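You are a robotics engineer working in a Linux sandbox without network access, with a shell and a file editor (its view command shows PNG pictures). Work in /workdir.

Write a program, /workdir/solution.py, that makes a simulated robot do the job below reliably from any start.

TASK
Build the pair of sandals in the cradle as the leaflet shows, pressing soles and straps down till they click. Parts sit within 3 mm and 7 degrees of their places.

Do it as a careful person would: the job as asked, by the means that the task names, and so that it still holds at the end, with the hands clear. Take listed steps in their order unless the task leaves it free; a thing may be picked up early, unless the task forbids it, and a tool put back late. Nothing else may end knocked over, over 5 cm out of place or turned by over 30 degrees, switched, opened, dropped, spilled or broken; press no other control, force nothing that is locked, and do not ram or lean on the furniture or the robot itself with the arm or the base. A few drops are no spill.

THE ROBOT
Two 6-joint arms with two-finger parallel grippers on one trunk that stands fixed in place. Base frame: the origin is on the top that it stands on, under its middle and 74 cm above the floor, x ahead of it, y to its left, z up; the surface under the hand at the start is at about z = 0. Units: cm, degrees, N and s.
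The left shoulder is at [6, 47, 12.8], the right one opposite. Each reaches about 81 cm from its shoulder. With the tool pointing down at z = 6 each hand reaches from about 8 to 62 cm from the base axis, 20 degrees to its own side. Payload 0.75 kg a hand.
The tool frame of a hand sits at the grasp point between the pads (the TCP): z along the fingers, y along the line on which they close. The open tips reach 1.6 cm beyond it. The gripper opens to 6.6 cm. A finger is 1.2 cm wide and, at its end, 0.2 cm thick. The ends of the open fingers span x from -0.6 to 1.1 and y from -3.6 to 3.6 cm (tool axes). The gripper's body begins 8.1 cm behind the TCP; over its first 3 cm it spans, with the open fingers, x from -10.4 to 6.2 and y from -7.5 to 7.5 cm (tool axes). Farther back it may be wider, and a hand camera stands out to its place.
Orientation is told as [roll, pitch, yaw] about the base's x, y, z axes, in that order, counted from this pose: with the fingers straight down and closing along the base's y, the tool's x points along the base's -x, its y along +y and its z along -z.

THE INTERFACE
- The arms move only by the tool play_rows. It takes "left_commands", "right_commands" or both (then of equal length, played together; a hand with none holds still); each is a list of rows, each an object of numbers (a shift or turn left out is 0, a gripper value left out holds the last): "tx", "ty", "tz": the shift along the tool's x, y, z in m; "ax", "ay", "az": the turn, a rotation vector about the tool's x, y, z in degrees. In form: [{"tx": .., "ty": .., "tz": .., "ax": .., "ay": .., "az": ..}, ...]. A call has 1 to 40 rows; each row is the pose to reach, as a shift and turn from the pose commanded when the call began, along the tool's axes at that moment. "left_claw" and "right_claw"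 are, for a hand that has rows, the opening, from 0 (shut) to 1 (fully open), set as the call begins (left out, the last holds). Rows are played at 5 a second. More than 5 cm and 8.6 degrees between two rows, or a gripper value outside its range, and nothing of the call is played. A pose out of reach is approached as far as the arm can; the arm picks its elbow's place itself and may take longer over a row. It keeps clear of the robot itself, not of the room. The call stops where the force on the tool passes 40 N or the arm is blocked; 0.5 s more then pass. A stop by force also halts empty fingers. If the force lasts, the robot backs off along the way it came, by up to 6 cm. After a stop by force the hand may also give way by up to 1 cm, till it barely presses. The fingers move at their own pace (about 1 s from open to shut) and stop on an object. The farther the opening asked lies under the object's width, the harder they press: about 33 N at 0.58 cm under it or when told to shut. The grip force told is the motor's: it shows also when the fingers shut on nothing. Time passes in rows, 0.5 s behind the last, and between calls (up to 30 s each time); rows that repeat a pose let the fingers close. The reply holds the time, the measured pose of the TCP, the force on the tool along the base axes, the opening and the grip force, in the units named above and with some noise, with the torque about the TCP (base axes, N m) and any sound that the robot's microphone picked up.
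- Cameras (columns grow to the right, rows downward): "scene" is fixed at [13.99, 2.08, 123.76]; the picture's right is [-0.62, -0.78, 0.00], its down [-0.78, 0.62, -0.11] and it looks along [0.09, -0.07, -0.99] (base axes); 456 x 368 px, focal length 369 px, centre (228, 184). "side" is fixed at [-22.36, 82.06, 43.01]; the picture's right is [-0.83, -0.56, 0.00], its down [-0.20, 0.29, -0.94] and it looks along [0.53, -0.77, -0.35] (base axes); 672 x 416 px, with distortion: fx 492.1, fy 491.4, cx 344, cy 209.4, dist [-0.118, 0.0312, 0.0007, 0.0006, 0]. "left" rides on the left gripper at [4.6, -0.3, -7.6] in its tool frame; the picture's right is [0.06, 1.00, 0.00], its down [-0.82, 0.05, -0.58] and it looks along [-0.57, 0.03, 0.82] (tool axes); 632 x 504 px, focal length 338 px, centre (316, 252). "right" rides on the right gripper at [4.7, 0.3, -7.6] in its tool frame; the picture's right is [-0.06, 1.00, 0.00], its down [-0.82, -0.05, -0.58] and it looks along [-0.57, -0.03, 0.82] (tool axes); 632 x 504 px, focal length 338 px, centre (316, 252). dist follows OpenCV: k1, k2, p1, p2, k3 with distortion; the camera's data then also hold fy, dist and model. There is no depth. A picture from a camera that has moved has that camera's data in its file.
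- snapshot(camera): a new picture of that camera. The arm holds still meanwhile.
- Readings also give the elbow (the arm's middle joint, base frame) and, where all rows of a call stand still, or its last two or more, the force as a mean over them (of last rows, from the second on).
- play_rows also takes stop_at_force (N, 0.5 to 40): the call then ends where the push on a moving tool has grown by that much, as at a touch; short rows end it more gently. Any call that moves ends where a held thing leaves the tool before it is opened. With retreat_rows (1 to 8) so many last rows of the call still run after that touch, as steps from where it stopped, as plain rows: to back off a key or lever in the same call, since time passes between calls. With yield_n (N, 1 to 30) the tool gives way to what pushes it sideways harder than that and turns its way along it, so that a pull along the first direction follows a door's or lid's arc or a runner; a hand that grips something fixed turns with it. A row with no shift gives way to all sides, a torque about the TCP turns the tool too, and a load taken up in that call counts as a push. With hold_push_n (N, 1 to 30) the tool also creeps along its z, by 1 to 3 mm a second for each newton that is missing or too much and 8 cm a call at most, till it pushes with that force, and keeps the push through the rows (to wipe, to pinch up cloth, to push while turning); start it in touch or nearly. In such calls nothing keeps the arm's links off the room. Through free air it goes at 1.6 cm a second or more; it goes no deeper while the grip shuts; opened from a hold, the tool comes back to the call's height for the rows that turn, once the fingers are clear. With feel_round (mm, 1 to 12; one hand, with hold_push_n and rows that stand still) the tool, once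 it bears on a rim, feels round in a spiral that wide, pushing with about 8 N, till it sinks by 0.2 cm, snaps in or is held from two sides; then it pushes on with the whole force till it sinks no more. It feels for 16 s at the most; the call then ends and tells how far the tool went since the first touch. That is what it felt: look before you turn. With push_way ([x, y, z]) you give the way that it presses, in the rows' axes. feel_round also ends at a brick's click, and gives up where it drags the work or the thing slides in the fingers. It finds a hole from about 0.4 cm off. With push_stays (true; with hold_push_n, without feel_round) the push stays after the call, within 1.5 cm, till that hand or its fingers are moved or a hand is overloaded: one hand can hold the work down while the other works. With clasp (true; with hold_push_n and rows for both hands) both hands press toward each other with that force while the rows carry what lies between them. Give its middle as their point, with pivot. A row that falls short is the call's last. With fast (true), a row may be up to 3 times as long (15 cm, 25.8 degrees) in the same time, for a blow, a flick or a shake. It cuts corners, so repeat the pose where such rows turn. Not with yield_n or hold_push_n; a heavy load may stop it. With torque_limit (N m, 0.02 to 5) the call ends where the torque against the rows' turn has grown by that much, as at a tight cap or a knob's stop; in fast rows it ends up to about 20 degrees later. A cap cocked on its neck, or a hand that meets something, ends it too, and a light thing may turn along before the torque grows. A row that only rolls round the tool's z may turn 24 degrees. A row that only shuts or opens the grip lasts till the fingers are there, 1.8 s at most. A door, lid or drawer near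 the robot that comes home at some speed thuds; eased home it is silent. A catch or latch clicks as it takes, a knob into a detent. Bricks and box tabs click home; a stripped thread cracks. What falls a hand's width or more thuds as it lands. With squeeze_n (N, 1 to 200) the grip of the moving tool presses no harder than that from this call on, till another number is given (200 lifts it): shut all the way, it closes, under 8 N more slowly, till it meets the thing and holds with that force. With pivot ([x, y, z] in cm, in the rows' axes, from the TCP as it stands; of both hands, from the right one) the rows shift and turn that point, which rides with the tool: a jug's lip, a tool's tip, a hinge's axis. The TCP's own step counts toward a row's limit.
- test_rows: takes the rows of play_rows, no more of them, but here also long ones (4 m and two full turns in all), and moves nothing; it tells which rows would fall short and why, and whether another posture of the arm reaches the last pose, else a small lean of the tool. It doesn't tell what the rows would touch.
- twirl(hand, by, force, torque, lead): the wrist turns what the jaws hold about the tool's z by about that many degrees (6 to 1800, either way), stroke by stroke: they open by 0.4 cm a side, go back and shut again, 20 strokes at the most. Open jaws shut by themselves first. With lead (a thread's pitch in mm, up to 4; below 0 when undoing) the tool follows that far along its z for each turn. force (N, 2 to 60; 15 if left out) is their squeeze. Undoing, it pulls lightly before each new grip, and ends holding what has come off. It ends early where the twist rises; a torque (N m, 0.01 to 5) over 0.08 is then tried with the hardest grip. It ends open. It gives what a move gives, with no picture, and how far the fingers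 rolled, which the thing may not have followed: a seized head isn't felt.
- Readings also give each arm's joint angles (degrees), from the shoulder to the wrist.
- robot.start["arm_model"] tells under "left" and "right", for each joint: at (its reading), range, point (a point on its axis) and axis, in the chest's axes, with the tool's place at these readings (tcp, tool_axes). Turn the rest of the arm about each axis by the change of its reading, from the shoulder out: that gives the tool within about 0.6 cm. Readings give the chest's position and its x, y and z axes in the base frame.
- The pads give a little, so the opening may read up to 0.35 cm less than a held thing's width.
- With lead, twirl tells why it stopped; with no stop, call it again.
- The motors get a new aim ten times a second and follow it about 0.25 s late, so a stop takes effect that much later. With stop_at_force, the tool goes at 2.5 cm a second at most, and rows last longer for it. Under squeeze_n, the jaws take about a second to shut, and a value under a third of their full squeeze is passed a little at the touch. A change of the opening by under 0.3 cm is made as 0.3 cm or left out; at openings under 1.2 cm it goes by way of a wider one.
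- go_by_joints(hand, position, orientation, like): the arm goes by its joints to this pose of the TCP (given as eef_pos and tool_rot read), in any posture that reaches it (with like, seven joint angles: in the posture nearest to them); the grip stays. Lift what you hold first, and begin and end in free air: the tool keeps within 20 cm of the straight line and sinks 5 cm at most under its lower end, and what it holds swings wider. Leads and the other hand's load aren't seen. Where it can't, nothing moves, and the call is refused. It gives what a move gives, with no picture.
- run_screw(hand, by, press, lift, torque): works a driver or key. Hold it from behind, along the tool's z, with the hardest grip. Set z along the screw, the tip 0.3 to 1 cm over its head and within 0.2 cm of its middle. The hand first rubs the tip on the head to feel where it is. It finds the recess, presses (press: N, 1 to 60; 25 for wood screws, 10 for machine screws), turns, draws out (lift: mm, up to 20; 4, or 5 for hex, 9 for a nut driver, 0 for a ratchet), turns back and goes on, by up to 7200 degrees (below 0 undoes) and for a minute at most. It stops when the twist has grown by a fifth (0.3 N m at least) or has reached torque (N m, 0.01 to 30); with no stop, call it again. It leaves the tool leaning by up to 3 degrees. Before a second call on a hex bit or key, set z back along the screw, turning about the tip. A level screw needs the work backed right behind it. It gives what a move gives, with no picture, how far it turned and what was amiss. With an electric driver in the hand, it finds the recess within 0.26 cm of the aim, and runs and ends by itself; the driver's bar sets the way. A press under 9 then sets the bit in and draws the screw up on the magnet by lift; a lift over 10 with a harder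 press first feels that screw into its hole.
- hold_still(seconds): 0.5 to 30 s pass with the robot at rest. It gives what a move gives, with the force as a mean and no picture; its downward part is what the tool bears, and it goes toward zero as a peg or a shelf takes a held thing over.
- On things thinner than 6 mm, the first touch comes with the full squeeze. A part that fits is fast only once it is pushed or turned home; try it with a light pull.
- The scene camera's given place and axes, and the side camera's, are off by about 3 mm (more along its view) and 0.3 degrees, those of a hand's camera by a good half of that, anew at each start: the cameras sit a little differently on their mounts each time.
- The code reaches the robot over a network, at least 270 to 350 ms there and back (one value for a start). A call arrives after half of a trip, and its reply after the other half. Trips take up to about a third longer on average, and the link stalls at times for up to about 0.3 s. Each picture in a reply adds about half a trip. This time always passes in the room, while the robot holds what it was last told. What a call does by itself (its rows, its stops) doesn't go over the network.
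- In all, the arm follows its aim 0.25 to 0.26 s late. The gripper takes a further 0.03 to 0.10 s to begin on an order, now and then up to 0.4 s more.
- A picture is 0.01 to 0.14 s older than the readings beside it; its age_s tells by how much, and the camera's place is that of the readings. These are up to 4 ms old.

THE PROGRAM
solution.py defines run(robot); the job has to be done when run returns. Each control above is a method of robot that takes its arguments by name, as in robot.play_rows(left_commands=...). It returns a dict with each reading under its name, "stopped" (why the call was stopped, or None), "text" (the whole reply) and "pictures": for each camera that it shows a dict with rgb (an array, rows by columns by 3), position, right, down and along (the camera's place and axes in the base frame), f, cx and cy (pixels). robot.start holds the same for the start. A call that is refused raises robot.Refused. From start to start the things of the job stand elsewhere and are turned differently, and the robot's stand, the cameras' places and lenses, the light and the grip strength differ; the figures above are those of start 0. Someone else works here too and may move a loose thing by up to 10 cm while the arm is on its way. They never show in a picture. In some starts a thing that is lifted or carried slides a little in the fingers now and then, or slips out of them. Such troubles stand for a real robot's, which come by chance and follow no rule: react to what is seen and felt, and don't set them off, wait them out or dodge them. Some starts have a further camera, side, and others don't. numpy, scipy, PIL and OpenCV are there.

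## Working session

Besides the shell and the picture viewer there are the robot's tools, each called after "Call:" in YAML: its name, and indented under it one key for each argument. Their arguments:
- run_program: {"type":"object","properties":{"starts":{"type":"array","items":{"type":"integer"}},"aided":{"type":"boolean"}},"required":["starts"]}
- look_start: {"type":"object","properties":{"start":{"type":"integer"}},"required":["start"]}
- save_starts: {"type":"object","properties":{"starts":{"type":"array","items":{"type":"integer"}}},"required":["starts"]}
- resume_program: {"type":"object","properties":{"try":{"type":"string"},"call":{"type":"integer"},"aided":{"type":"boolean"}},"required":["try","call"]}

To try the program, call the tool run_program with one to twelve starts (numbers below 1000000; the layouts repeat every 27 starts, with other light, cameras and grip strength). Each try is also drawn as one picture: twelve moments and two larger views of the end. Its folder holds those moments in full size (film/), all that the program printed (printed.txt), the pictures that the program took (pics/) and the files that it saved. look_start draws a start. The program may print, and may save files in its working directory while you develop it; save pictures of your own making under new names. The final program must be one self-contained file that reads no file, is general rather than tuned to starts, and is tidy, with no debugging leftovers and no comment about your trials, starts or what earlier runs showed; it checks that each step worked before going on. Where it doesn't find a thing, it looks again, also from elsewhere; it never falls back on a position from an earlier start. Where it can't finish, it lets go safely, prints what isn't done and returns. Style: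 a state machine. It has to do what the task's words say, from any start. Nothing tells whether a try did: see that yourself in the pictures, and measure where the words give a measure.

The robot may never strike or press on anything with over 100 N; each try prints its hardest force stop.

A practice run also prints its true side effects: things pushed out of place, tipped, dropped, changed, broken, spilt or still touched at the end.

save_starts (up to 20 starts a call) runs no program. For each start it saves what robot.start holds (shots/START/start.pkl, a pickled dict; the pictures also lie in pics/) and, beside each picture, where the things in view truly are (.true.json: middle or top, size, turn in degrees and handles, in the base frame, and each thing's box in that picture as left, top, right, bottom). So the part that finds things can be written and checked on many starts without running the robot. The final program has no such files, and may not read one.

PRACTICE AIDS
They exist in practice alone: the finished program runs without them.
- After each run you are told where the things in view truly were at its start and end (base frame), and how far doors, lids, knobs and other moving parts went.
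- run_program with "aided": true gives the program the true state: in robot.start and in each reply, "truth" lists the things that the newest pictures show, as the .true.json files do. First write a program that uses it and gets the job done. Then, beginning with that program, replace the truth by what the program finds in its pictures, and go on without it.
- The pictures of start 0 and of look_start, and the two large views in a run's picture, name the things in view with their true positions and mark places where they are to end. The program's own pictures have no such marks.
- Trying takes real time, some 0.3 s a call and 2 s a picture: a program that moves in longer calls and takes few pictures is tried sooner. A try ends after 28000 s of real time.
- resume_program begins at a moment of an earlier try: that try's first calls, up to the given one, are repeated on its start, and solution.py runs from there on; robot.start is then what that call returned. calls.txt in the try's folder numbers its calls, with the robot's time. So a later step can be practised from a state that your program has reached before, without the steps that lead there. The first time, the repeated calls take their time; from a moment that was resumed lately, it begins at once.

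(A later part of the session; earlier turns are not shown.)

```bash
cd /workdir; cat src/c_vision.py src/a_geometry.py
```

```text
from b_shapes import *
# -------------------------------------------------------------------- vision

# Each paint, from light to shade, as log(red / green) and log(blue / green) counted from the bench's.
TINTS = {BENCH: [(0, 0), (0.25, -0.02)], GREY: [(0.16, -0.18), (0.2, -0.26)], BLUE: [(-0.28, 0.07), (-0.6, 0.18)],
         BROWN: [(0.39, -0.37), (0.43, -0.41)], CORK: [(0.39, -0.55), (0.43, -0.64), (0.5, -0.85), (0.56, -1.1), (0.62, -1.35)],
         YELLOW: [(0.25, -0.58), (0.31, -0.8), (0.35, -1.1), (0.38, -1.5)],
         ORANGE: [(0.58, -0.48), (0.62, -0.68), (0.7, -0.9), (0.77, -1.15), (0.85, -1.5)],
         RED: [(0.6, -0.08), (0.68, -0.3), (0.9, -0.35), (1.1, -0.2), (1.3, -0.45)]}
TINT_STEPS = np.arange(-2, 2, 0.02)
PAINT_TABLE = np.array(list(TINTS), np.uint8)[np.argmin(
    [norm(grid(TINT_STEPS, TINT_STEPS)[:, None] - shades, axis=2).min(1) for shades in TINTS.values()], 0)].reshape(200, 200)


def tints(image):
    logs = np.log(image + 6)
    return np.dstack([logs[..., 0] - logs[..., 1], logs[..., 2] - logs[..., 1], logs.mean(2)])


def bench_tint(views):
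    """The tint and the brightness of the bench, which is the bluest large thing in these views."""
    samples = np.concatenate([tints(view.image)[~view.blocked][::23] for view in views])
    blueness = samples[:, 1] - samples[:, 0]
    return np.median(samples[blueness > np.percentile(blueness, 93) - 0.15], 0)


class View:
    """A picture with the pose of its camera."""

    def __init__(self, picture):
        self.focal, self.centre = picture["f"], np.array([picture["cx"], picture["cy"]]) - 0.5
        self.camera = shift(*picture["position"])
        self.camera[:3, :3] = Rotation.from_matrix(np.c_[picture["right"], picture["down"], picture["along"]]).as_matrix()
        self.image = cv2.GaussianBlur(np.asarray(picture["rgb"], "f4"), (0, 0), 0.6)
        self.blocked = np.zeros(self.image.shape[:2], bool)

    def find_paints(self, bench):
        relative = tints(self.image) - bench
        cells = np.rint((relative[..., :2] - TINT_STEPS[0]) / 0.02).astype(int).clip(0, len(TINT_STEPS) - 1)
        self.paints = PAINT_TABLE[cells[..., 0], cells[..., 1]]
        self.paints[(self.paints == GREY) & (relative[..., 2] > 0.25)] = WHITE
        self.paints[relative[..., 2] < -1.7] = GREY
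        # Glare takes the blue out of a cushion's top.
        for ring in cv2.findContours((self.paints == BLUE).astype(np.uint8), cv2.RETR_EXTERNAL, cv2.CHAIN_APPROX_SIMPLE)[0]:
            if cv2.contourArea(ring) > 20:
                cv2.fillConvexPoly(self.paints, cv2.convexHull(ring), BLUE)

    def pixels(self, points):
        """Where points in the camera's axes show."""
        return points[..., :2] / np.maximum(points[..., 2:], 0.3) * self.focal + self.centre

    def project(self, points):
        return self.pixels(put(inv(self.camera), points))

    def shows(self, pixels):
        size = np.array(self.blocked.shape[::-1])
        cells = np.rint(pixels).astype(int).clip(0, size - 1)
        return ((pixels > 4) & (pixels < size - 5)).all(-1) & ~self.blocked[cells[..., Y], cells[..., X]]

    def block(self, points):
        """Marks the picture as hidden behind the hull of these points, given in the camera's axes."""
        mask = np.zeros(self.blocked.shape, np.uint8)
        cv2.fillConvexPoly(mask, cv2.convexHull(np.clip(self.pixels(points), -4000, 4000).astype(np.int32)), 1)
        self.blocked |= cv2.dilate(mask, np.ones((7, 7), np.uint8)) > 0

    def silhouette(self, shape, pose, margin=0):
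        mask = np.zeros(self.blocked.shape, np.uint8)
        seen = put(inv(self.camera) @ pose, shape.corners)
        if seen[:, Z].max() > 2 and (np.abs(self.pixels(seen) - self.centre) < 900).all(1).any():
            shape.draw(mask, self.project, pose)
        return cv2.dilate(mask, np.ones((2 * margin + 1,) * 2, np.uint8)) > 0

    def spot(self, pixels, height):
        """Where the pixels lie on a level plane."""
        rays = np.concatenate([(pixels - self.centre) / self.focal, np.ones_like(pixels[..., :1])], -1) @ self.camera[:3, :3].T
        return self.camera[:3, 3] + rays * (height - self.camera[Z, 3]) / np.minimum(rays[..., Z:], -1e-3)

    def from_above(self, image, xs, ys, height):
        """The image as it falls on a level plane, with rows along x and columns along y."""
        pixels = self.project(level(grid(xs, ys), height)).reshape(len(xs), len(ys), 2)
        return cv2.remap(image, pixels.astype("f4"), None, cv2.INTER_LINEAR)

    def search(self, scores, shape, poses, spot, reach, cell=0.25):
        """Of the poses, shifted to within reach of the spot, the one whose silhouette best covers the high scores."""
        eye, height = self.camera[:3, 3], spot[Z] + 0.8
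        poses = shift(*spot) @ poses

        def cast(points):
            return (eye + (points - eye) * (height - eye[Z]) / (points[..., Z:] - eye[Z]))[..., :2] - spot[:2]

        half, slack = int(np.abs(cast(put(poses, shape.corners))).max() / cell) + 4, int(reach / cell)
        steps = np.arange(-half - slack, half + slack + 1) * cell
        plane = self.from_above(scores, spot[X] + steps, spot[Y] + steps, height)
        found = []
        for pose in poses:
            inside = shape.draw(np.zeros((2 * half + 1,) * 2, np.uint8), lambda p: cast(p)[..., ::-1] / cell + half, pose)
            rim = cv2.dilate(inside, np.ones((7, 7), np.uint8)) - inside
            stencil = inside - rim * min(inside.sum() / rim.sum(), 1.0)
            _, best, _, (column, row) = cv2.minMaxLoc(cv2.matchTemplate(plane, stencil.astype("f4"), cv2.TM_CCORR))
            found.append((best / norm(stencil), best / np.abs(stencil).sum(),
                          shift((row - slack) * cell, (column - slack) * cell) @ pose))
        return sorted(found, key=lambda item: -item[0])

    def outline(self, shape, pose, others):
        """The edge points of a shape that show, with their pixels, normals and weights. Poses are in the camera's axes."""
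        points, along, face, other = np.swapaxes(shape.edges, 0, 1)
        sight = unit(inv(pose)[:3, 3] - points)
        front, behind = (sight * face).sum(1), (sight * other).sum(1)
        rim, mark = front * behind < 0, ~other.any(1) & (front > 0.25)
        crease = (front > 0) & (behind > 0) & ((face * other).sum(1) < 0.6)
        seen = put(pose, points)
        k = np.flatnonzero((rim | crease | mark) & (seen[:, Z] > 2) & self.shows(self.pixels(seen)))
        k = k[::len(k) // 500 + 1]
        outside = put(pose, points[k] + 0.04 * unit(face[k] + other[k]) + 0.05 * sight[k])
        free = np.abs((sight[k] * along[k]).sum(1)) < 0.95
        for body, place in others:
            free &= ~body.hides(inv(place)[:3, 3], put(inv(place), outside))
        k = k[free]
        pixels = self.pixels(seen[k])
        normals = unit(self.pixels(put(pose, points[k] + 0.05 * along[k])) - pixels)[:, ::-1] * [1, -1]
        return points[k], pixels, normals, np.where(rim[k] | mark[k], 1, 0.4)

    def nearest_edges(self, pixels, normals, reach):
        """How far along each normal the picture has an edge; NaN where it has none."""
        if not len(pixels):
            return np.zeros(0)
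        steps = np.arange(-reach - 1, reach + 1.01, 0.5)
        lines = pixels[:, None] + steps[:, None] * normals[:, None]
        colours = sum(cv2.remap(self.image, (lines + side * normals[:, None, ::-1] * [1, -1]).astype("f4"), None,
                                cv2.INTER_LINEAR, borderMode=cv2.BORDER_REPLICATE) for side in (-1, 0, 1)) / 3
        change = colours[:, 2:] - colours[:, :-2]
        strength = np.sqrt(change.mean(2) ** 2 + 4 * change.var(2))
        before, here, after = strength[:, :-2], strength[:, 1:-1], strength[:, 2:]
        share = here / (strength.max(1, keepdims=True) + 1e-6)
        peaks = (here > before) & (here >= after) & (here > 4) & (share > 0.25)
        places = steps[2:-2] + 0.25 * (before - after) / np.minimum(before - 2 * here + after, -1e-6)
        best = np.where(peaks, (np.abs(places) + 0.5) / (share + 1e-6), np.inf).argmin(1)
        return np.where(peaks, places, np.nan)[np.arange(len(best)), best]

    def slopes(self, blur):
        soft = cv2.GaussianBlur(self.image, (0, 0), blur).mean(2)
        return np.dstack([cv2.Sobel(soft, -1, 1, 0), cv2.Sobel(soft, -1, 0, 1)]) * ~self.blocked[..., None] / 8

    def on_edges(self, slopes, points, normals):
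        """For each set of points in the camera's axes, how well it lies on edges that run across these normals."""
        cells = np.rint(self.pixels(points)).astype(int).clip(0, np.array(self.blocked.shape[::-1]) - 1)
        return np.minimum(np.abs((slopes[cells[..., Y], cells[..., X]] * normals).sum(-1)), 8).sum(-1)

    def swivel(self, scene, reach=56):
        """The turn of the camera that best lays the edges of the scene's shapes on the picture."""
        _, pixels, normals, _ = map(np.concatenate, zip(*(self.outline(shape, pose, scene) for shape, pose in scene)))
        slopes, every = self.slopes(1.8), len(pixels) // 350 + 1
        rays = level((pixels[::every] - self.centre) / self.focal, 1)

        def best_of(turns):
            scores = self.on_edges(slopes, rays @ Rotation.from_rotvec(turns, degrees=True).as_matrix(), normals[::every])
            return scores.max(), turns[scores.argmax()]

        pans = np.degrees(np.arange(-reach, reach + 1, 3) / self.focal)
        turn = max((best_of(grid(pans, pans, [roll])) for roll in np.arange(-9, 9.1, 1.5)), key=lambda found: found[0])[1]
        return to_pose(np.r_[0, 0, 0, best_of(turn + grid(*[np.linspace(-0.6, 0.6, 7)] * 3))[1]])


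def settle(misses, guess, slack, scale, rounds=3):
    """Robust least squares: guess is improved so that misses(guess) gets small, each number within its slack of 0."""
    for _ in range(rounds):
        errors, weights = misses(guess)
        slopes = np.array([misses(guess + nudge)[0] - errors for nudge in np.diag(slack * 0.02)]) / 0.02
        weighted = slopes * weights / (1 + (errors / scale) ** 2) ** 2
        guess = guess - slack * np.linalg.solve(weighted @ slopes.T + np.eye(len(slack)), weighted @ errors + guess / slack)
    return guess


def align(views, scenes, slack, reaches, guess=None, fitted=None):
    """Fits numbers to the edges in the views.

    scenes(numbers) gives for each view a list of shapes with their poses in the camera's axes. The first `fitted`
    of them are fitted; the rest only hide. Returns the numbers and, per view, how many edge points show and fit.
    """
    slack = np.asarray(slack, float)
    guess = np.zeros(len(slack)) if guess is None else guess
    for reach in reaches:
        matches = []
        for i, (view, scene) in enumerate(zip(views, scenes(guess))):
            for j, (shape, pose) in enumerate(scene[:fitted]):
                points, pixels, normals, weights = view.outline(shape, pose, scene)
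                offsets = view.nearest_edges(pixels, normals, reach)
                targets = (pixels * normals).sum(1) + np.nan_to_num(offsets)
                matches.append((i, j, points, normals, targets, weights * np.isfinite(offsets)))
        owners, weights = np.concatenate([[m[0]] * len(m[2]) for m in matches]), np.concatenate([m[5] for m in matches])

        def misses(numbers):
            placed = scenes(numbers)
            return np.concatenate([(views[i].pixels(put(placed[i][j][1], points)) * normals).sum(1) - targets
                                   for i, j, points, normals, targets, _ in matches]), weights * 0.5

        guess = settle(misses, guess, slack, 0.4 * reach + 0.2)
    good = (np.abs(misses(guess)[0]) < 1.2) & (weights > 0)
    return guess, np.array([((owners == i).sum(), good[owners == i].sum()) for i in range(len(views))])


def fit_lens(view, told, opening):
    """Where the hand's camera sits in the tool's axes, from the edges of the open fingers."""
    lines = ((0, 1, np.linspace(0.2, 0.8, 8)), (1, 2, np.linspace(0.04, 0.85, 25)), (0, 3, np.linspace(0.04, 0.6, 18)))
    points, ahead = (fingers(np.concatenate([FINGERTIP[a] + np.outer(parts + more, FINGERTIP[b] - FINGERTIP[a])
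                                             for a, b, parts in lines]), opening) for more in (0, 0.02))

    def seen(numbers, what):
        return view.pixels(put(inv(told @ to_pose(numbers)), what))

    guess = np.zeros(6)
    for reach in (18, 12, 8, 4, 2):
        pixels = seen(guess, points)
        normals = unit(seen(guess, ahead) - pixels)[:, ::-1] * [1, -1]
        offsets = view.nearest_edges(pixels, normals, reach)
        found = np.isfinite(offsets) & view.shows(pixels)

        def misses(numbers):
            return ((seen(numbers, points) - pixels) * normals).sum(1) - np.nan_to_num(offsets), found

        guess = settle(misses, guess, np.array([0.2, 0.2, 0.3, 0.12, 0.12, 0.12]), 0.6 * reach)
    return told @ to_pose(guess), (found & (np.abs(misses(guess)[0]) < 1.2)).mean()
"""Builds the pair of sandals in the cradle, in the order of the leaflet.

Lengths are in cm and angles in degrees. A pose is a 4 x 4 matrix.
"""
import itertools
from dataclasses import dataclass, replace
from functools import cache, cached_property

import cv2
import numpy as np
from numpy.linalg import inv, norm
from scipy.interpolate import CubicSpline
from scipy.spatial import ConvexHull
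from scipy.spatial.transform import Rotation


class Trouble(Exception):
    """A step didn't work out."""


# ------------------------------------------------------------------ geometry

X, Y, Z = 0, 1, 2


def spin(axis, degrees):
    angle = np.radians(degrees)
    i, j = (axis + 1) % 3, (axis + 2) % 3
    pose = np.zeros(np.shape(angle) + (4, 4))
    pose[..., 3, 3] = pose[..., axis, axis] = 1
    pose[..., i, i] = pose[..., j, j] = np.cos(angle)
    pose[..., j, i], pose[..., i, j] = np.sin(angle), -np.sin(angle)
    return pose


def shift(x=0.0, y=0.0, z=0.0):
    pose = np.tile(np.eye(4), np.broadcast(x, y, z).shape + (1, 1))
    pose[..., X, 3], pose[..., Y, 3], pose[..., Z, 3] = x, y, z
    return pose


def to_pose(step):
    """The pose for six numbers: a shift and a rotation vector."""
    pose = shift(*step[:3])
    pose[:3, :3] = cv2.Rodrigues(np.radians(step[3:]))[0]
    return pose


def to_step(pose):
    return np.r_[pose[:3, 3], Rotation.from_matrix(pose[:3, :3]).as_rotvec(degrees=True)]


def put(pose, points):
    moved = np.asarray(points, float) @ np.swapaxes(pose[..., :3, :3], -1, -2)
    return moved + (pose[..., None, :3, 3] if np.ndim(points) > 1 else pose[..., :3, 3])


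def raised(pose, height):
    return shift(z=height) @ pose


def flat(x, y, yaw):
    return shift(x, y) @ spin(Z, yaw)


def nudged(pose, step, pivot):
    """The pose shifted and turned by a step in the outer axes, about a point given in its own."""
    centre = shift(*put(pose, pivot))
    return centre @ to_pose(step) @ inv(centre) @ pose


def apart(first, second):
    """The distance and the angle between two poses."""
    step = to_step(inv(first) @ second)
    return norm(step[:3]), norm(step[3:])


def unit(vectors):
    return vectors / np.maximum(norm(vectors, axis=-1, keepdims=True), 1e-12)


def grid(*axes):
    return np.stack(np.meshgrid(*axes, indexing="ij"), -1).reshape(-1, len(axes))


DOWN = spin(Y, 180)
```

```bash
cd /workdir; cat src/d_arm.py; cat dev/rec.py dev/regr.py dev/ed.py dev/lg.sh
```

```text
from a_geometry import *
# ---------------------------------------------------------------------- arms

LOWEST = np.array([-165, -95, 24, -150, 14, -168])
HIGHEST = np.array([165, 66, 168, 150, 121, 168])
SAG = np.array([0, 0.095, 0.115, 0.25, 0, 0])
PLAY = np.array([0.25, 0.15, 0, 0.19, 0.13, 0.3])
PLAY_PER_LOAD = np.array([0, 0.045, 0.076, 0, 0, 0])
GIVE = np.array([0.25, 0.21, 0.24, 0.7, 0.7, 3]) / 100  # degrees per N cm


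class Link:
    """The robot, with its last readings and what it has heard."""

    def __init__(self, robot):
        self.robot, self.readings, self.clicks = robot, robot.start, 0

    def call(self, control, **arguments):
        try:
            reply = getattr(self.robot, control)(**arguments)
        except self.robot.Refused as refusal:
            raise Trouble(f"{control} was refused: {refusal}") from None
        if control != "snapshot":
            self.readings = reply
        self.clicks += any(word in str(reply.get("heard")) for word in ("snap", "click"))
        return reply


class Stopped(Trouble):
    """The robot ended a move early."""


class Arm:
    """One arm. A posture is six joint angles as the motors read them."""

    def __init__(self, link, hand):
        self.link, self.hand = link, hand
        self.side = 1 if hand == "left" else -1
        self.shoulder = np.array([6, 47 * self.side, 12.8])
        self.signs = np.array([-self.side, 1, 1, -self.side, 1, -self.side])
        self.errors = np.zeros(14)
        self.command, self.adrift = None, False  # after a stop, the command is known only roughly

    def reading(self, name):
        return self.link.readings[f"{self.hand}_{name}"]

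    def links(self, posture):
        """The frames of the six joints and of the tool, along the last axis but two."""
        q = np.moveaxis(posture, -1, 0)
        steps = (shift(*self.shoulder) @ spin(Z, q[0]), spin(Y, q[1]), shift(6, 0, 30) @ spin(Y, q[2] - 90),
                 shift(30) @ spin(X, q[3]), spin(Y, q[4]), spin(X, q[5]), shift(19.97) @ spin(Y, 90))
        return np.stack(list(itertools.accumulate(steps, np.matmul)), -3)

    def nominal(self, posture):
        return self.links(posture)[..., 6, :, :]

    @staticmethod
    def levers(frames, point):
        """The torque that each joint needs to push up at a point, per newton."""
        axes = np.stack([frames[..., j, :3, k] for j, k in enumerate((Z, Y, Y, X, Y, X))], -2)
        return np.cross(axes, point[..., None, :] - frames[..., :6, :3, 3])[..., Z]

    def load(self, posture):
        """Roughly the torque of the arm's weight on each joint."""
        frames = self.links(posture)
        weights = ((0.139, frames[..., 2, :3, 3]), (0.072, frames[..., 3, :3, 3]), (0.12, put(frames[..., 6, :, :], [-1, 0, -12])))
        return sum(mass * self.levers(frames, point) * (np.arange(6) < carriers) for (mass, point), carriers in zip(weights, (2, 3, 6)))

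    def bend(self, posture, errors):
        return errors[:6] + np.r_[0, errors[6], errors[7] - 0.065, 0, 0, 0] * self.load(posture)

    def tool(self, posture, errors=None):
        """Where the tool truly is at this posture."""
        errors = self.errors if errors is None else errors
        return self.nominal(posture + self.bend(posture, errors)) @ to_pose(errors[8:])

    def invert(self, pose):
        """The joint angles for a nominal pose; NaN where it is out of reach."""
        wrist = pose[..., :3, 3] - 19.97 * pose[..., :3, Z] - self.shoulder
        upper, reach = np.hypot(6, 30), norm(wrist, axis=-1)
        reach = np.where((reach > 5) & (reach < upper + 29.9), reach, np.nan)
        crook = np.degrees(np.arctan2(6, 30))
        base = np.degrees(np.arctan2(wrist[..., Y], wrist[..., X]))
        lift = np.degrees(np.arccos(wrist[..., Z] / reach) - np.arccos((36 + reach ** 2) / (2 * upper * reach))) - crook
        elbow = 180 + crook - np.degrees(np.arccos((1836 - reach ** 2) / (60 * upper)))
        rest = spin(Y, 90 - lift - elbow) @ spin(Z, -base) @ pose @ spin(Y, -90)
        wrist = np.degrees([np.arctan2(rest[..., 1, 0], -rest[..., 2, 0]), np.arccos(np.clip(rest[..., 0, 0], -1, 1)),
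                            np.arctan2(rest[..., 0, 1], rest[..., 0, 2])])
        return np.stack([base, lift, elbow, *wrist], -1)

    def solve(self, pose):
        """The posture that truly puts the tool at this pose."""
        posture = self.invert(pose @ inv(to_pose(self.errors[8:])))
        return posture - self.bend(posture, self.errors)

    def told_pose(self):
        roll, pitch, yaw = self.reading("tool_rot")
        return shift(*self.reading("eef_pos")) @ spin(Z, yaw) @ spin(Y, pitch) @ spin(X, roll) @ DOWN

    @property
    def posture(self):
        """The joint readings, sharpened by the finer reading of the tool's pose."""
        q = np.delete(self.reading("joint angles"), 2) * self.signs
        poses = self.nominal(q + np.r_[np.zeros((1, 6)), 0.1 * np.eye(6)])
        weight = np.array([3, 3, 3, 1, 1, 1])
        back = inv(poses[0])
        slopes = np.array([to_step(back @ pose) * weight / 0.1 for pose in poses[1:]])
        return q + np.linalg.solve(slopes @ slopes.T + np.eye(6), slopes @ (to_step(back @ self.told_pose()) * weight))

    @property
    def pose(self):
        return self.tool(self.posture)

    def lead(self, posture, way):
        """What to command so that soft, sticking joints that move this way arrive at the posture."""
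        load = self.load(posture)
        return posture + SAG * load + way * (PLAY + PLAY_PER_LOAD * np.abs(load))

    def anchor(self):
        """Makes the command known, and brings the joints within their ranges. The hand must be in free air."""
        posture = self.posture
        usual = self.invert(self.nominal(posture))
        self.command = self.lead(np.clip(np.where(np.isnan(usual), posture, usual), LOWEST + 1, HIGHEST - 1), 0)
        pose = self.nominal(self.command)
        angles = Rotation.from_matrix((pose @ DOWN)[:3, :3]).as_euler("xyz", degrees=True)
        self.link.call("go_by_joints", hand=self.hand, position=pose[:3, 3].tolist(), orientation=angles.tolist(),
                       like=np.insert(self.command * self.signs, 2, 0).tolist())
        self.adrift = False

    def play(self, commands, opening=None, **options):
        """Plays commanded postures as rows."""
        rows = [self.command]
        for command in commands:
            poses = self.nominal(np.linspace(rows[-1], command, 7))
            distance, angle = 6 * np.max([apart(*pair) for pair in zip(poses, poses[1:])], 0)
            count = int(max(distance / 4, angle / 6.5, np.abs(command - rows[-1]).max() / 7)) + 1
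            rows += list(np.linspace(rows[-1], command, count + 1)[1:])
        if opening is not None:
            options[f"{self.hand}_claw"] = float(np.clip(opening / 6.6, 0, 1))
        for first in range(1, len(rows), 18):
            batch = np.array(rows[first:first + 18])
            steps = [to_step(pose) / [100, 100, 100, 1, 1, 1] for pose in inv(self.nominal(self.command)) @ self.nominal(batch)]
            options[f"{self.hand}_commands"] = [dict(zip(("tx", "ty", "tz", "ax", "ay", "az"), step.tolist())) for step in steps]
            stopped = self.link.call("play_rows", **options)["stopped"]
            self.command = batch[-1]
            if stopped or np.abs(self.posture - self.command).max() > 12:
                self.command, self.adrift = self.posture, True
                raise Stopped(stopped or f"the {self.hand} arm didn't follow")

    def follow(self, postures, opening=None):
        if np.isnan(postures).any():
            raise Trouble("a pose is out of reach")
        last, commands = self.posture, []
        way = np.sign(self.command - self.lead(last, 0))
        for posture in postures:
            way = np.where(np.abs(posture - last) > 0.02, np.sign(posture - last), way)
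            commands.append(self.lead(posture, way))
            last = posture
        self.play(commands, opening)

    def straight(self, start, goal, pace):
        step = to_step(inv(start) @ goal)
        count = int(max(norm(step[:3]) / pace, norm(step[3:]) / 6)) + 1
        return self.solve(np.array([start @ to_pose(step * (k + 1) / count) for k in range(count)]))

    def line(self, goal, pace=1.5, opening=None):
        self.follow(self.straight(self.pose, goal, pace), opening)

    def sink(self, depth, pace=0.3):
        """Lowers the command straight down, leaving each joint's lead as it is."""
        pose, count = self.pose, int(abs(depth) / pace) + 1
        postures = self.solve(raised(pose, -np.linspace(0, depth, count + 1)))
        if np.isnan(postures).any():
            raise Trouble("a pose is out of reach")
        self.play(self.command + np.r_[postures[1:], postures[[-1, -1]]] - postures[0])

    def close_in(self, goal, point, tolerance):
        """Brings a point of the tool to where it is at goal, from above and with no joint turning back on the way."""
        end = self.solve(goal)
        step = self.solve(raised(goal, 0.5)) - end
        backward = np.array([put(self.tool(end + nudge), point)[X] for nudge in np.eye(6)]) < put(goal, point)[X]
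        way = np.where(np.abs(step) > 0.06, np.sign(step), np.where(backward, 1, -1))
        step = way * np.maximum(np.abs(step), 0.3)
        for attempt in range(4):
            self.follow([end + k * step for k in (4, 3, 2)])
            for k in (1, 0):
                move = -way * np.maximum(-way * (end + k * step - self.posture), 0)
                self.play(self.command + np.outer([0.5, 1] if k else [0.5, 1, 1, 1], move))
            miss = put(self.pose, point) - put(goal, point)
            if norm(miss[:2]) < tolerance + 0.025 * attempt:
                break
        return miss

    def rub(self, centre, radius, top, bottom):
        """Circles down from one height over a pose to another, spiralling out and in again."""
        along = np.linspace(0, 1, 18)
        radii, angles = radius * np.interp(along, [0, 0.25, 0.7, 0.95], [0.4, 1, 1, 0]), np.pi * (1 + 5.6 * along)
        heights = np.interp(along, [0, 0.85], [top, bottom])
        self.follow(self.solve(shift(radii * np.cos(angles), radii * np.sin(angles), heights) @ centre))

    def bear_down(self, point, force, rows):
        """Pushes straight down at a point of the tool with about so many newtons more, as each joint gives."""
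        frames = self.links(self.posture)
        change = -force * GIVE * self.levers(frames, put(frames[6], point))
        self.play(self.command + np.outer(np.arange(1, rows + 1) / rows, change))

    def relax(self):
        """Stops pushing, without drawing up."""
        posture, pose = self.posture, self.pose
        if not self.adrift:
            way = np.nan_to_num(np.sign(self.solve(raised(pose, -0.1)) - posture))
            self.play([self.lead(posture, 0.5 * way)] * 2)

    def grip(self, opening, force=200):
        self.play([self.command] * 7, opening, squeeze_n=force)
        return self.reading("opening")
import sys,pickle,glob,json; sys.path[:0]=['/workdir/src','/workdir/dev']
from i_job import *
from PIL import Image
np.set_printoptions(precision=2,suppress=True,linewidth=220)
class Rec:
    def __init__(s,run):
        s.dir=glob.glob(f'/workdir/runs/{run}*')[0]; d=pickle.load(open(s.dir+'/rec.pkl','rb')); s.rec={e['n']:e for e in d['rec']}; s.looks={e['n']:e for e in d['looks']}
        fs=sorted((f for f in glob.glob(s.dir+'/pics/*.png') if '/000_' not in f),key=lambda f:int(f.split('/')[-1].split('_')[0])); ns=[n for n,e in s.rec.items() if e['c']=='snapshot']
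        s.files=dict(zip(ns,fs))
    def pic(s,n):
        cam=s.rec[n]['k']['camera']; return dict(s.rec[n]['r']['pictures'][cam],rgb=np.array(Image.open(s.files[n]).convert('RGB')))
    def at(s,n):
        """view, arm, bench, part, look record"""
        L=s.looks[n]
        class Lk: readings={L['hand']+'_opening':L['opening']}; call=lambda *a,**k:{'pictures':{L['hand']:s.pic(n)}}
        a=Hand(Lk(),L['hand']); a.errors,a.lens,a.told,a.tint=L['errors'],L['lens'],L['told'],L['tint']; v=a.look()
        th=lambda t:Thing(KINDS[t[0]].shapes[t[1]],t[2],KINDS[t[0]],t[1])
        B=Bench([Thing(sh,p) for sh,p in zip((CRADLE,RACKS[1],RACKS[-1],LEAFLET),L['fixtures'])]); B.loose=[th(t) for t in L['loose']]; B.built=[th(t) for t in L['built']]
        part=None
        for t in B.built: t.pose=B.goal(t.kind,t.side)
        if L['part']: part=next((t for t in B.loose if np.allclose(t.pose,L['part'][2])),None) or th(L['part'])
        return v,a,B,part,L
PAL=np.array([(255,255,255),(100,180,230),(40,70,130),(255,160,0),(0,255,255),(0,110,255),(0,0,255),(90,50,20),(90,90,90),(0,0,0)],'u1')
def overlay(v,bodies,scale=1,labels=False,crop=None,raw=None):
    im=np.ascontiguousarray((v.image if raw is None else raw)[...,::-1].clip(0,255).astype('u1'))
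    if labels: im=PAL[np.where(v.blocked,9,v.paints)]
    im=cv2.resize(im,None,fx=scale,fy=scale,interpolation=cv2.INTER_CUBIC if scale>1 else cv2.INTER_AREA); sc=[(s,inv(v.camera)@p) for s,p in bodies]
    for s,p in sc:
        for q in v.outline(s,p,sc)[1]: cv2.circle(im,tuple(np.rint((q+.5)*scale-.5).astype(int).tolist()),1 if scale>=1 else 0,(0,255,0),-1)
    if crop is not None:
        c=((v.project(crop[0])+.5)*scale).astype(int); h=crop[1]; im=cv2.copyMakeBorder(im,h,h,h,h,0); c=c.clip(0,np.array(im.shape[1::-1])-2*h); im=im[c[1]:c[1]+2*h,c[0]:c[0]+2*h]
    return np.ascontiguousarray(im[::-1,::-1])
def show(ims,cols,out='a'):
    ims=list(ims)
    while len(ims)%cols: ims.append(ims[0]*0)
    cv2.imwrite(f'/workdir/pics/{out}.png',np.vstack([np.hstack(ims[k:k+cols]) for k in range(0,len(ims),cols)]))
def tag(im,t): cv2.putText(im,str(t),(4,16),0,.55,(0,255,255),2); return im
"""python3 dev/regr.py confirm|held|inspect RUN...: replays recorded looks through the present code."""
from rec import *
import g_bench,time
last={}
def spy(name):
    old=getattr(g_bench,name)
    def f(*a,**k): r=old(*a,**k); last[name]=r; return r
    setattr(g_bench,name,f)
spy('trace_lying')
def tr(L,part,pose):
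    c=[t for t in L['truth'] or [] if t['name'].endswith(part.kind.name)]; m=put(pose,part.shape.middle)
    if not c: return None,''
    t=min(c,key=lambda t:norm(t['centre']-m)); tilt=np.degrees(np.arccos(np.clip(pose[2,2],-1,1))); yaw=np.degrees(np.arctan2(pose[1,0],pose[0,0]))
    d=m-t['centre']; return (d,min(abs(tilt-t['tilt']),abs(180-tilt-t['tilt']))),f"d={d} tilt {tilt:.1f}/{t['tilt']}"
mode=sys.argv[1]; verbose='-v' in sys.argv
for run in [a for a in sys.argv[2:] if a[0]!='-']:
    R=Rec(run); ns=list(R.looks); t0=time.time(); S=[]; prev=None
    for n,m in zip(ns,ns[1:]):
        L=R.looks[n]
        if mode=='confirm' and L['state'] in('approach','take'):
            v,a,B,part,L=R.at(n); B.read(v)
            if L['state']=='approach': first=(v,part,B)
            else: part,B=first[1:]
            p=part.pose; ok=B.confirm(part,[v] if L['state']=='approach' else [first[0],v],0); f=g_bench.fit_share(last['trace_lying'][1]); e,txt=tr(L,part,part.pose)
            S.append(f)
            if verbose or not ok or f<.62 or e and (e[1]>3 or abs(e[0][2])>.3): print(run,n,L['state'],part.kind.name,ok,f'{f:.2f} moved',np.array(apart(p,part.pose)),txt)
        if mode=='held' and L['state'] in('weigh_up','aim','set_down','push') and L['hold'] is not None and not(L['state']=='aim' and prev=='aim' and n%3):
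            v,a,B,part,L=R.at(n); h=fit_held(v,part,L['hold'],L['grasp']['width']); old=R.looks[m]['hold']
            if h is None: print(run,n,L['state'],part.kind.name,'NONE',L['opening']); continue
            e,txt=tr(L,part,a.tool(v.posture)@h); ch=np.array(apart(old@shift(*part.shape.middle),h@shift(*part.shape.middle))) if old is not None else np.zeros(2); S.append(ch[0])
            if verbose or ch[0]>.12 or ch[1]>2 or e and (e[1]>3 or abs(e[0][2])>.4): print(run,n,L['state'],part.kind.name,'vs old',ch,txt)
        prev=L['state']
    print(run,len(S),np.percentile(S,[10,50,90]),f'{time.time()-t0:.0f}s')
"""sub(file, old, new): exact, unique replacement in src/."""
def sub(f,old,new):
    import glob; p=glob.glob(f'/workdir/src/{f}*.py')[0]; s=open(p).read()
    assert s.count(old)==1,(f,s.count(old),old[:60]); open(p,'w').write(s.replace(old,new))
#!/bin/bash
# lg.sh RUN FROM TO : log lines between two call numbers
awk -v a=$2 -v b=$3 'match($0,/@ ?[0-9]+/){n=substr($0,RSTART+1,RLENGTH-1)+0} n>=a&&n<=b' /workdir/runs/$1*/log.txt | sed 's/\(stock.\{38\}\).*/\1/; s/ 0.00 0.00 0.00 0.00 0.00 0.00\]/]/' | cut -c1-150
```

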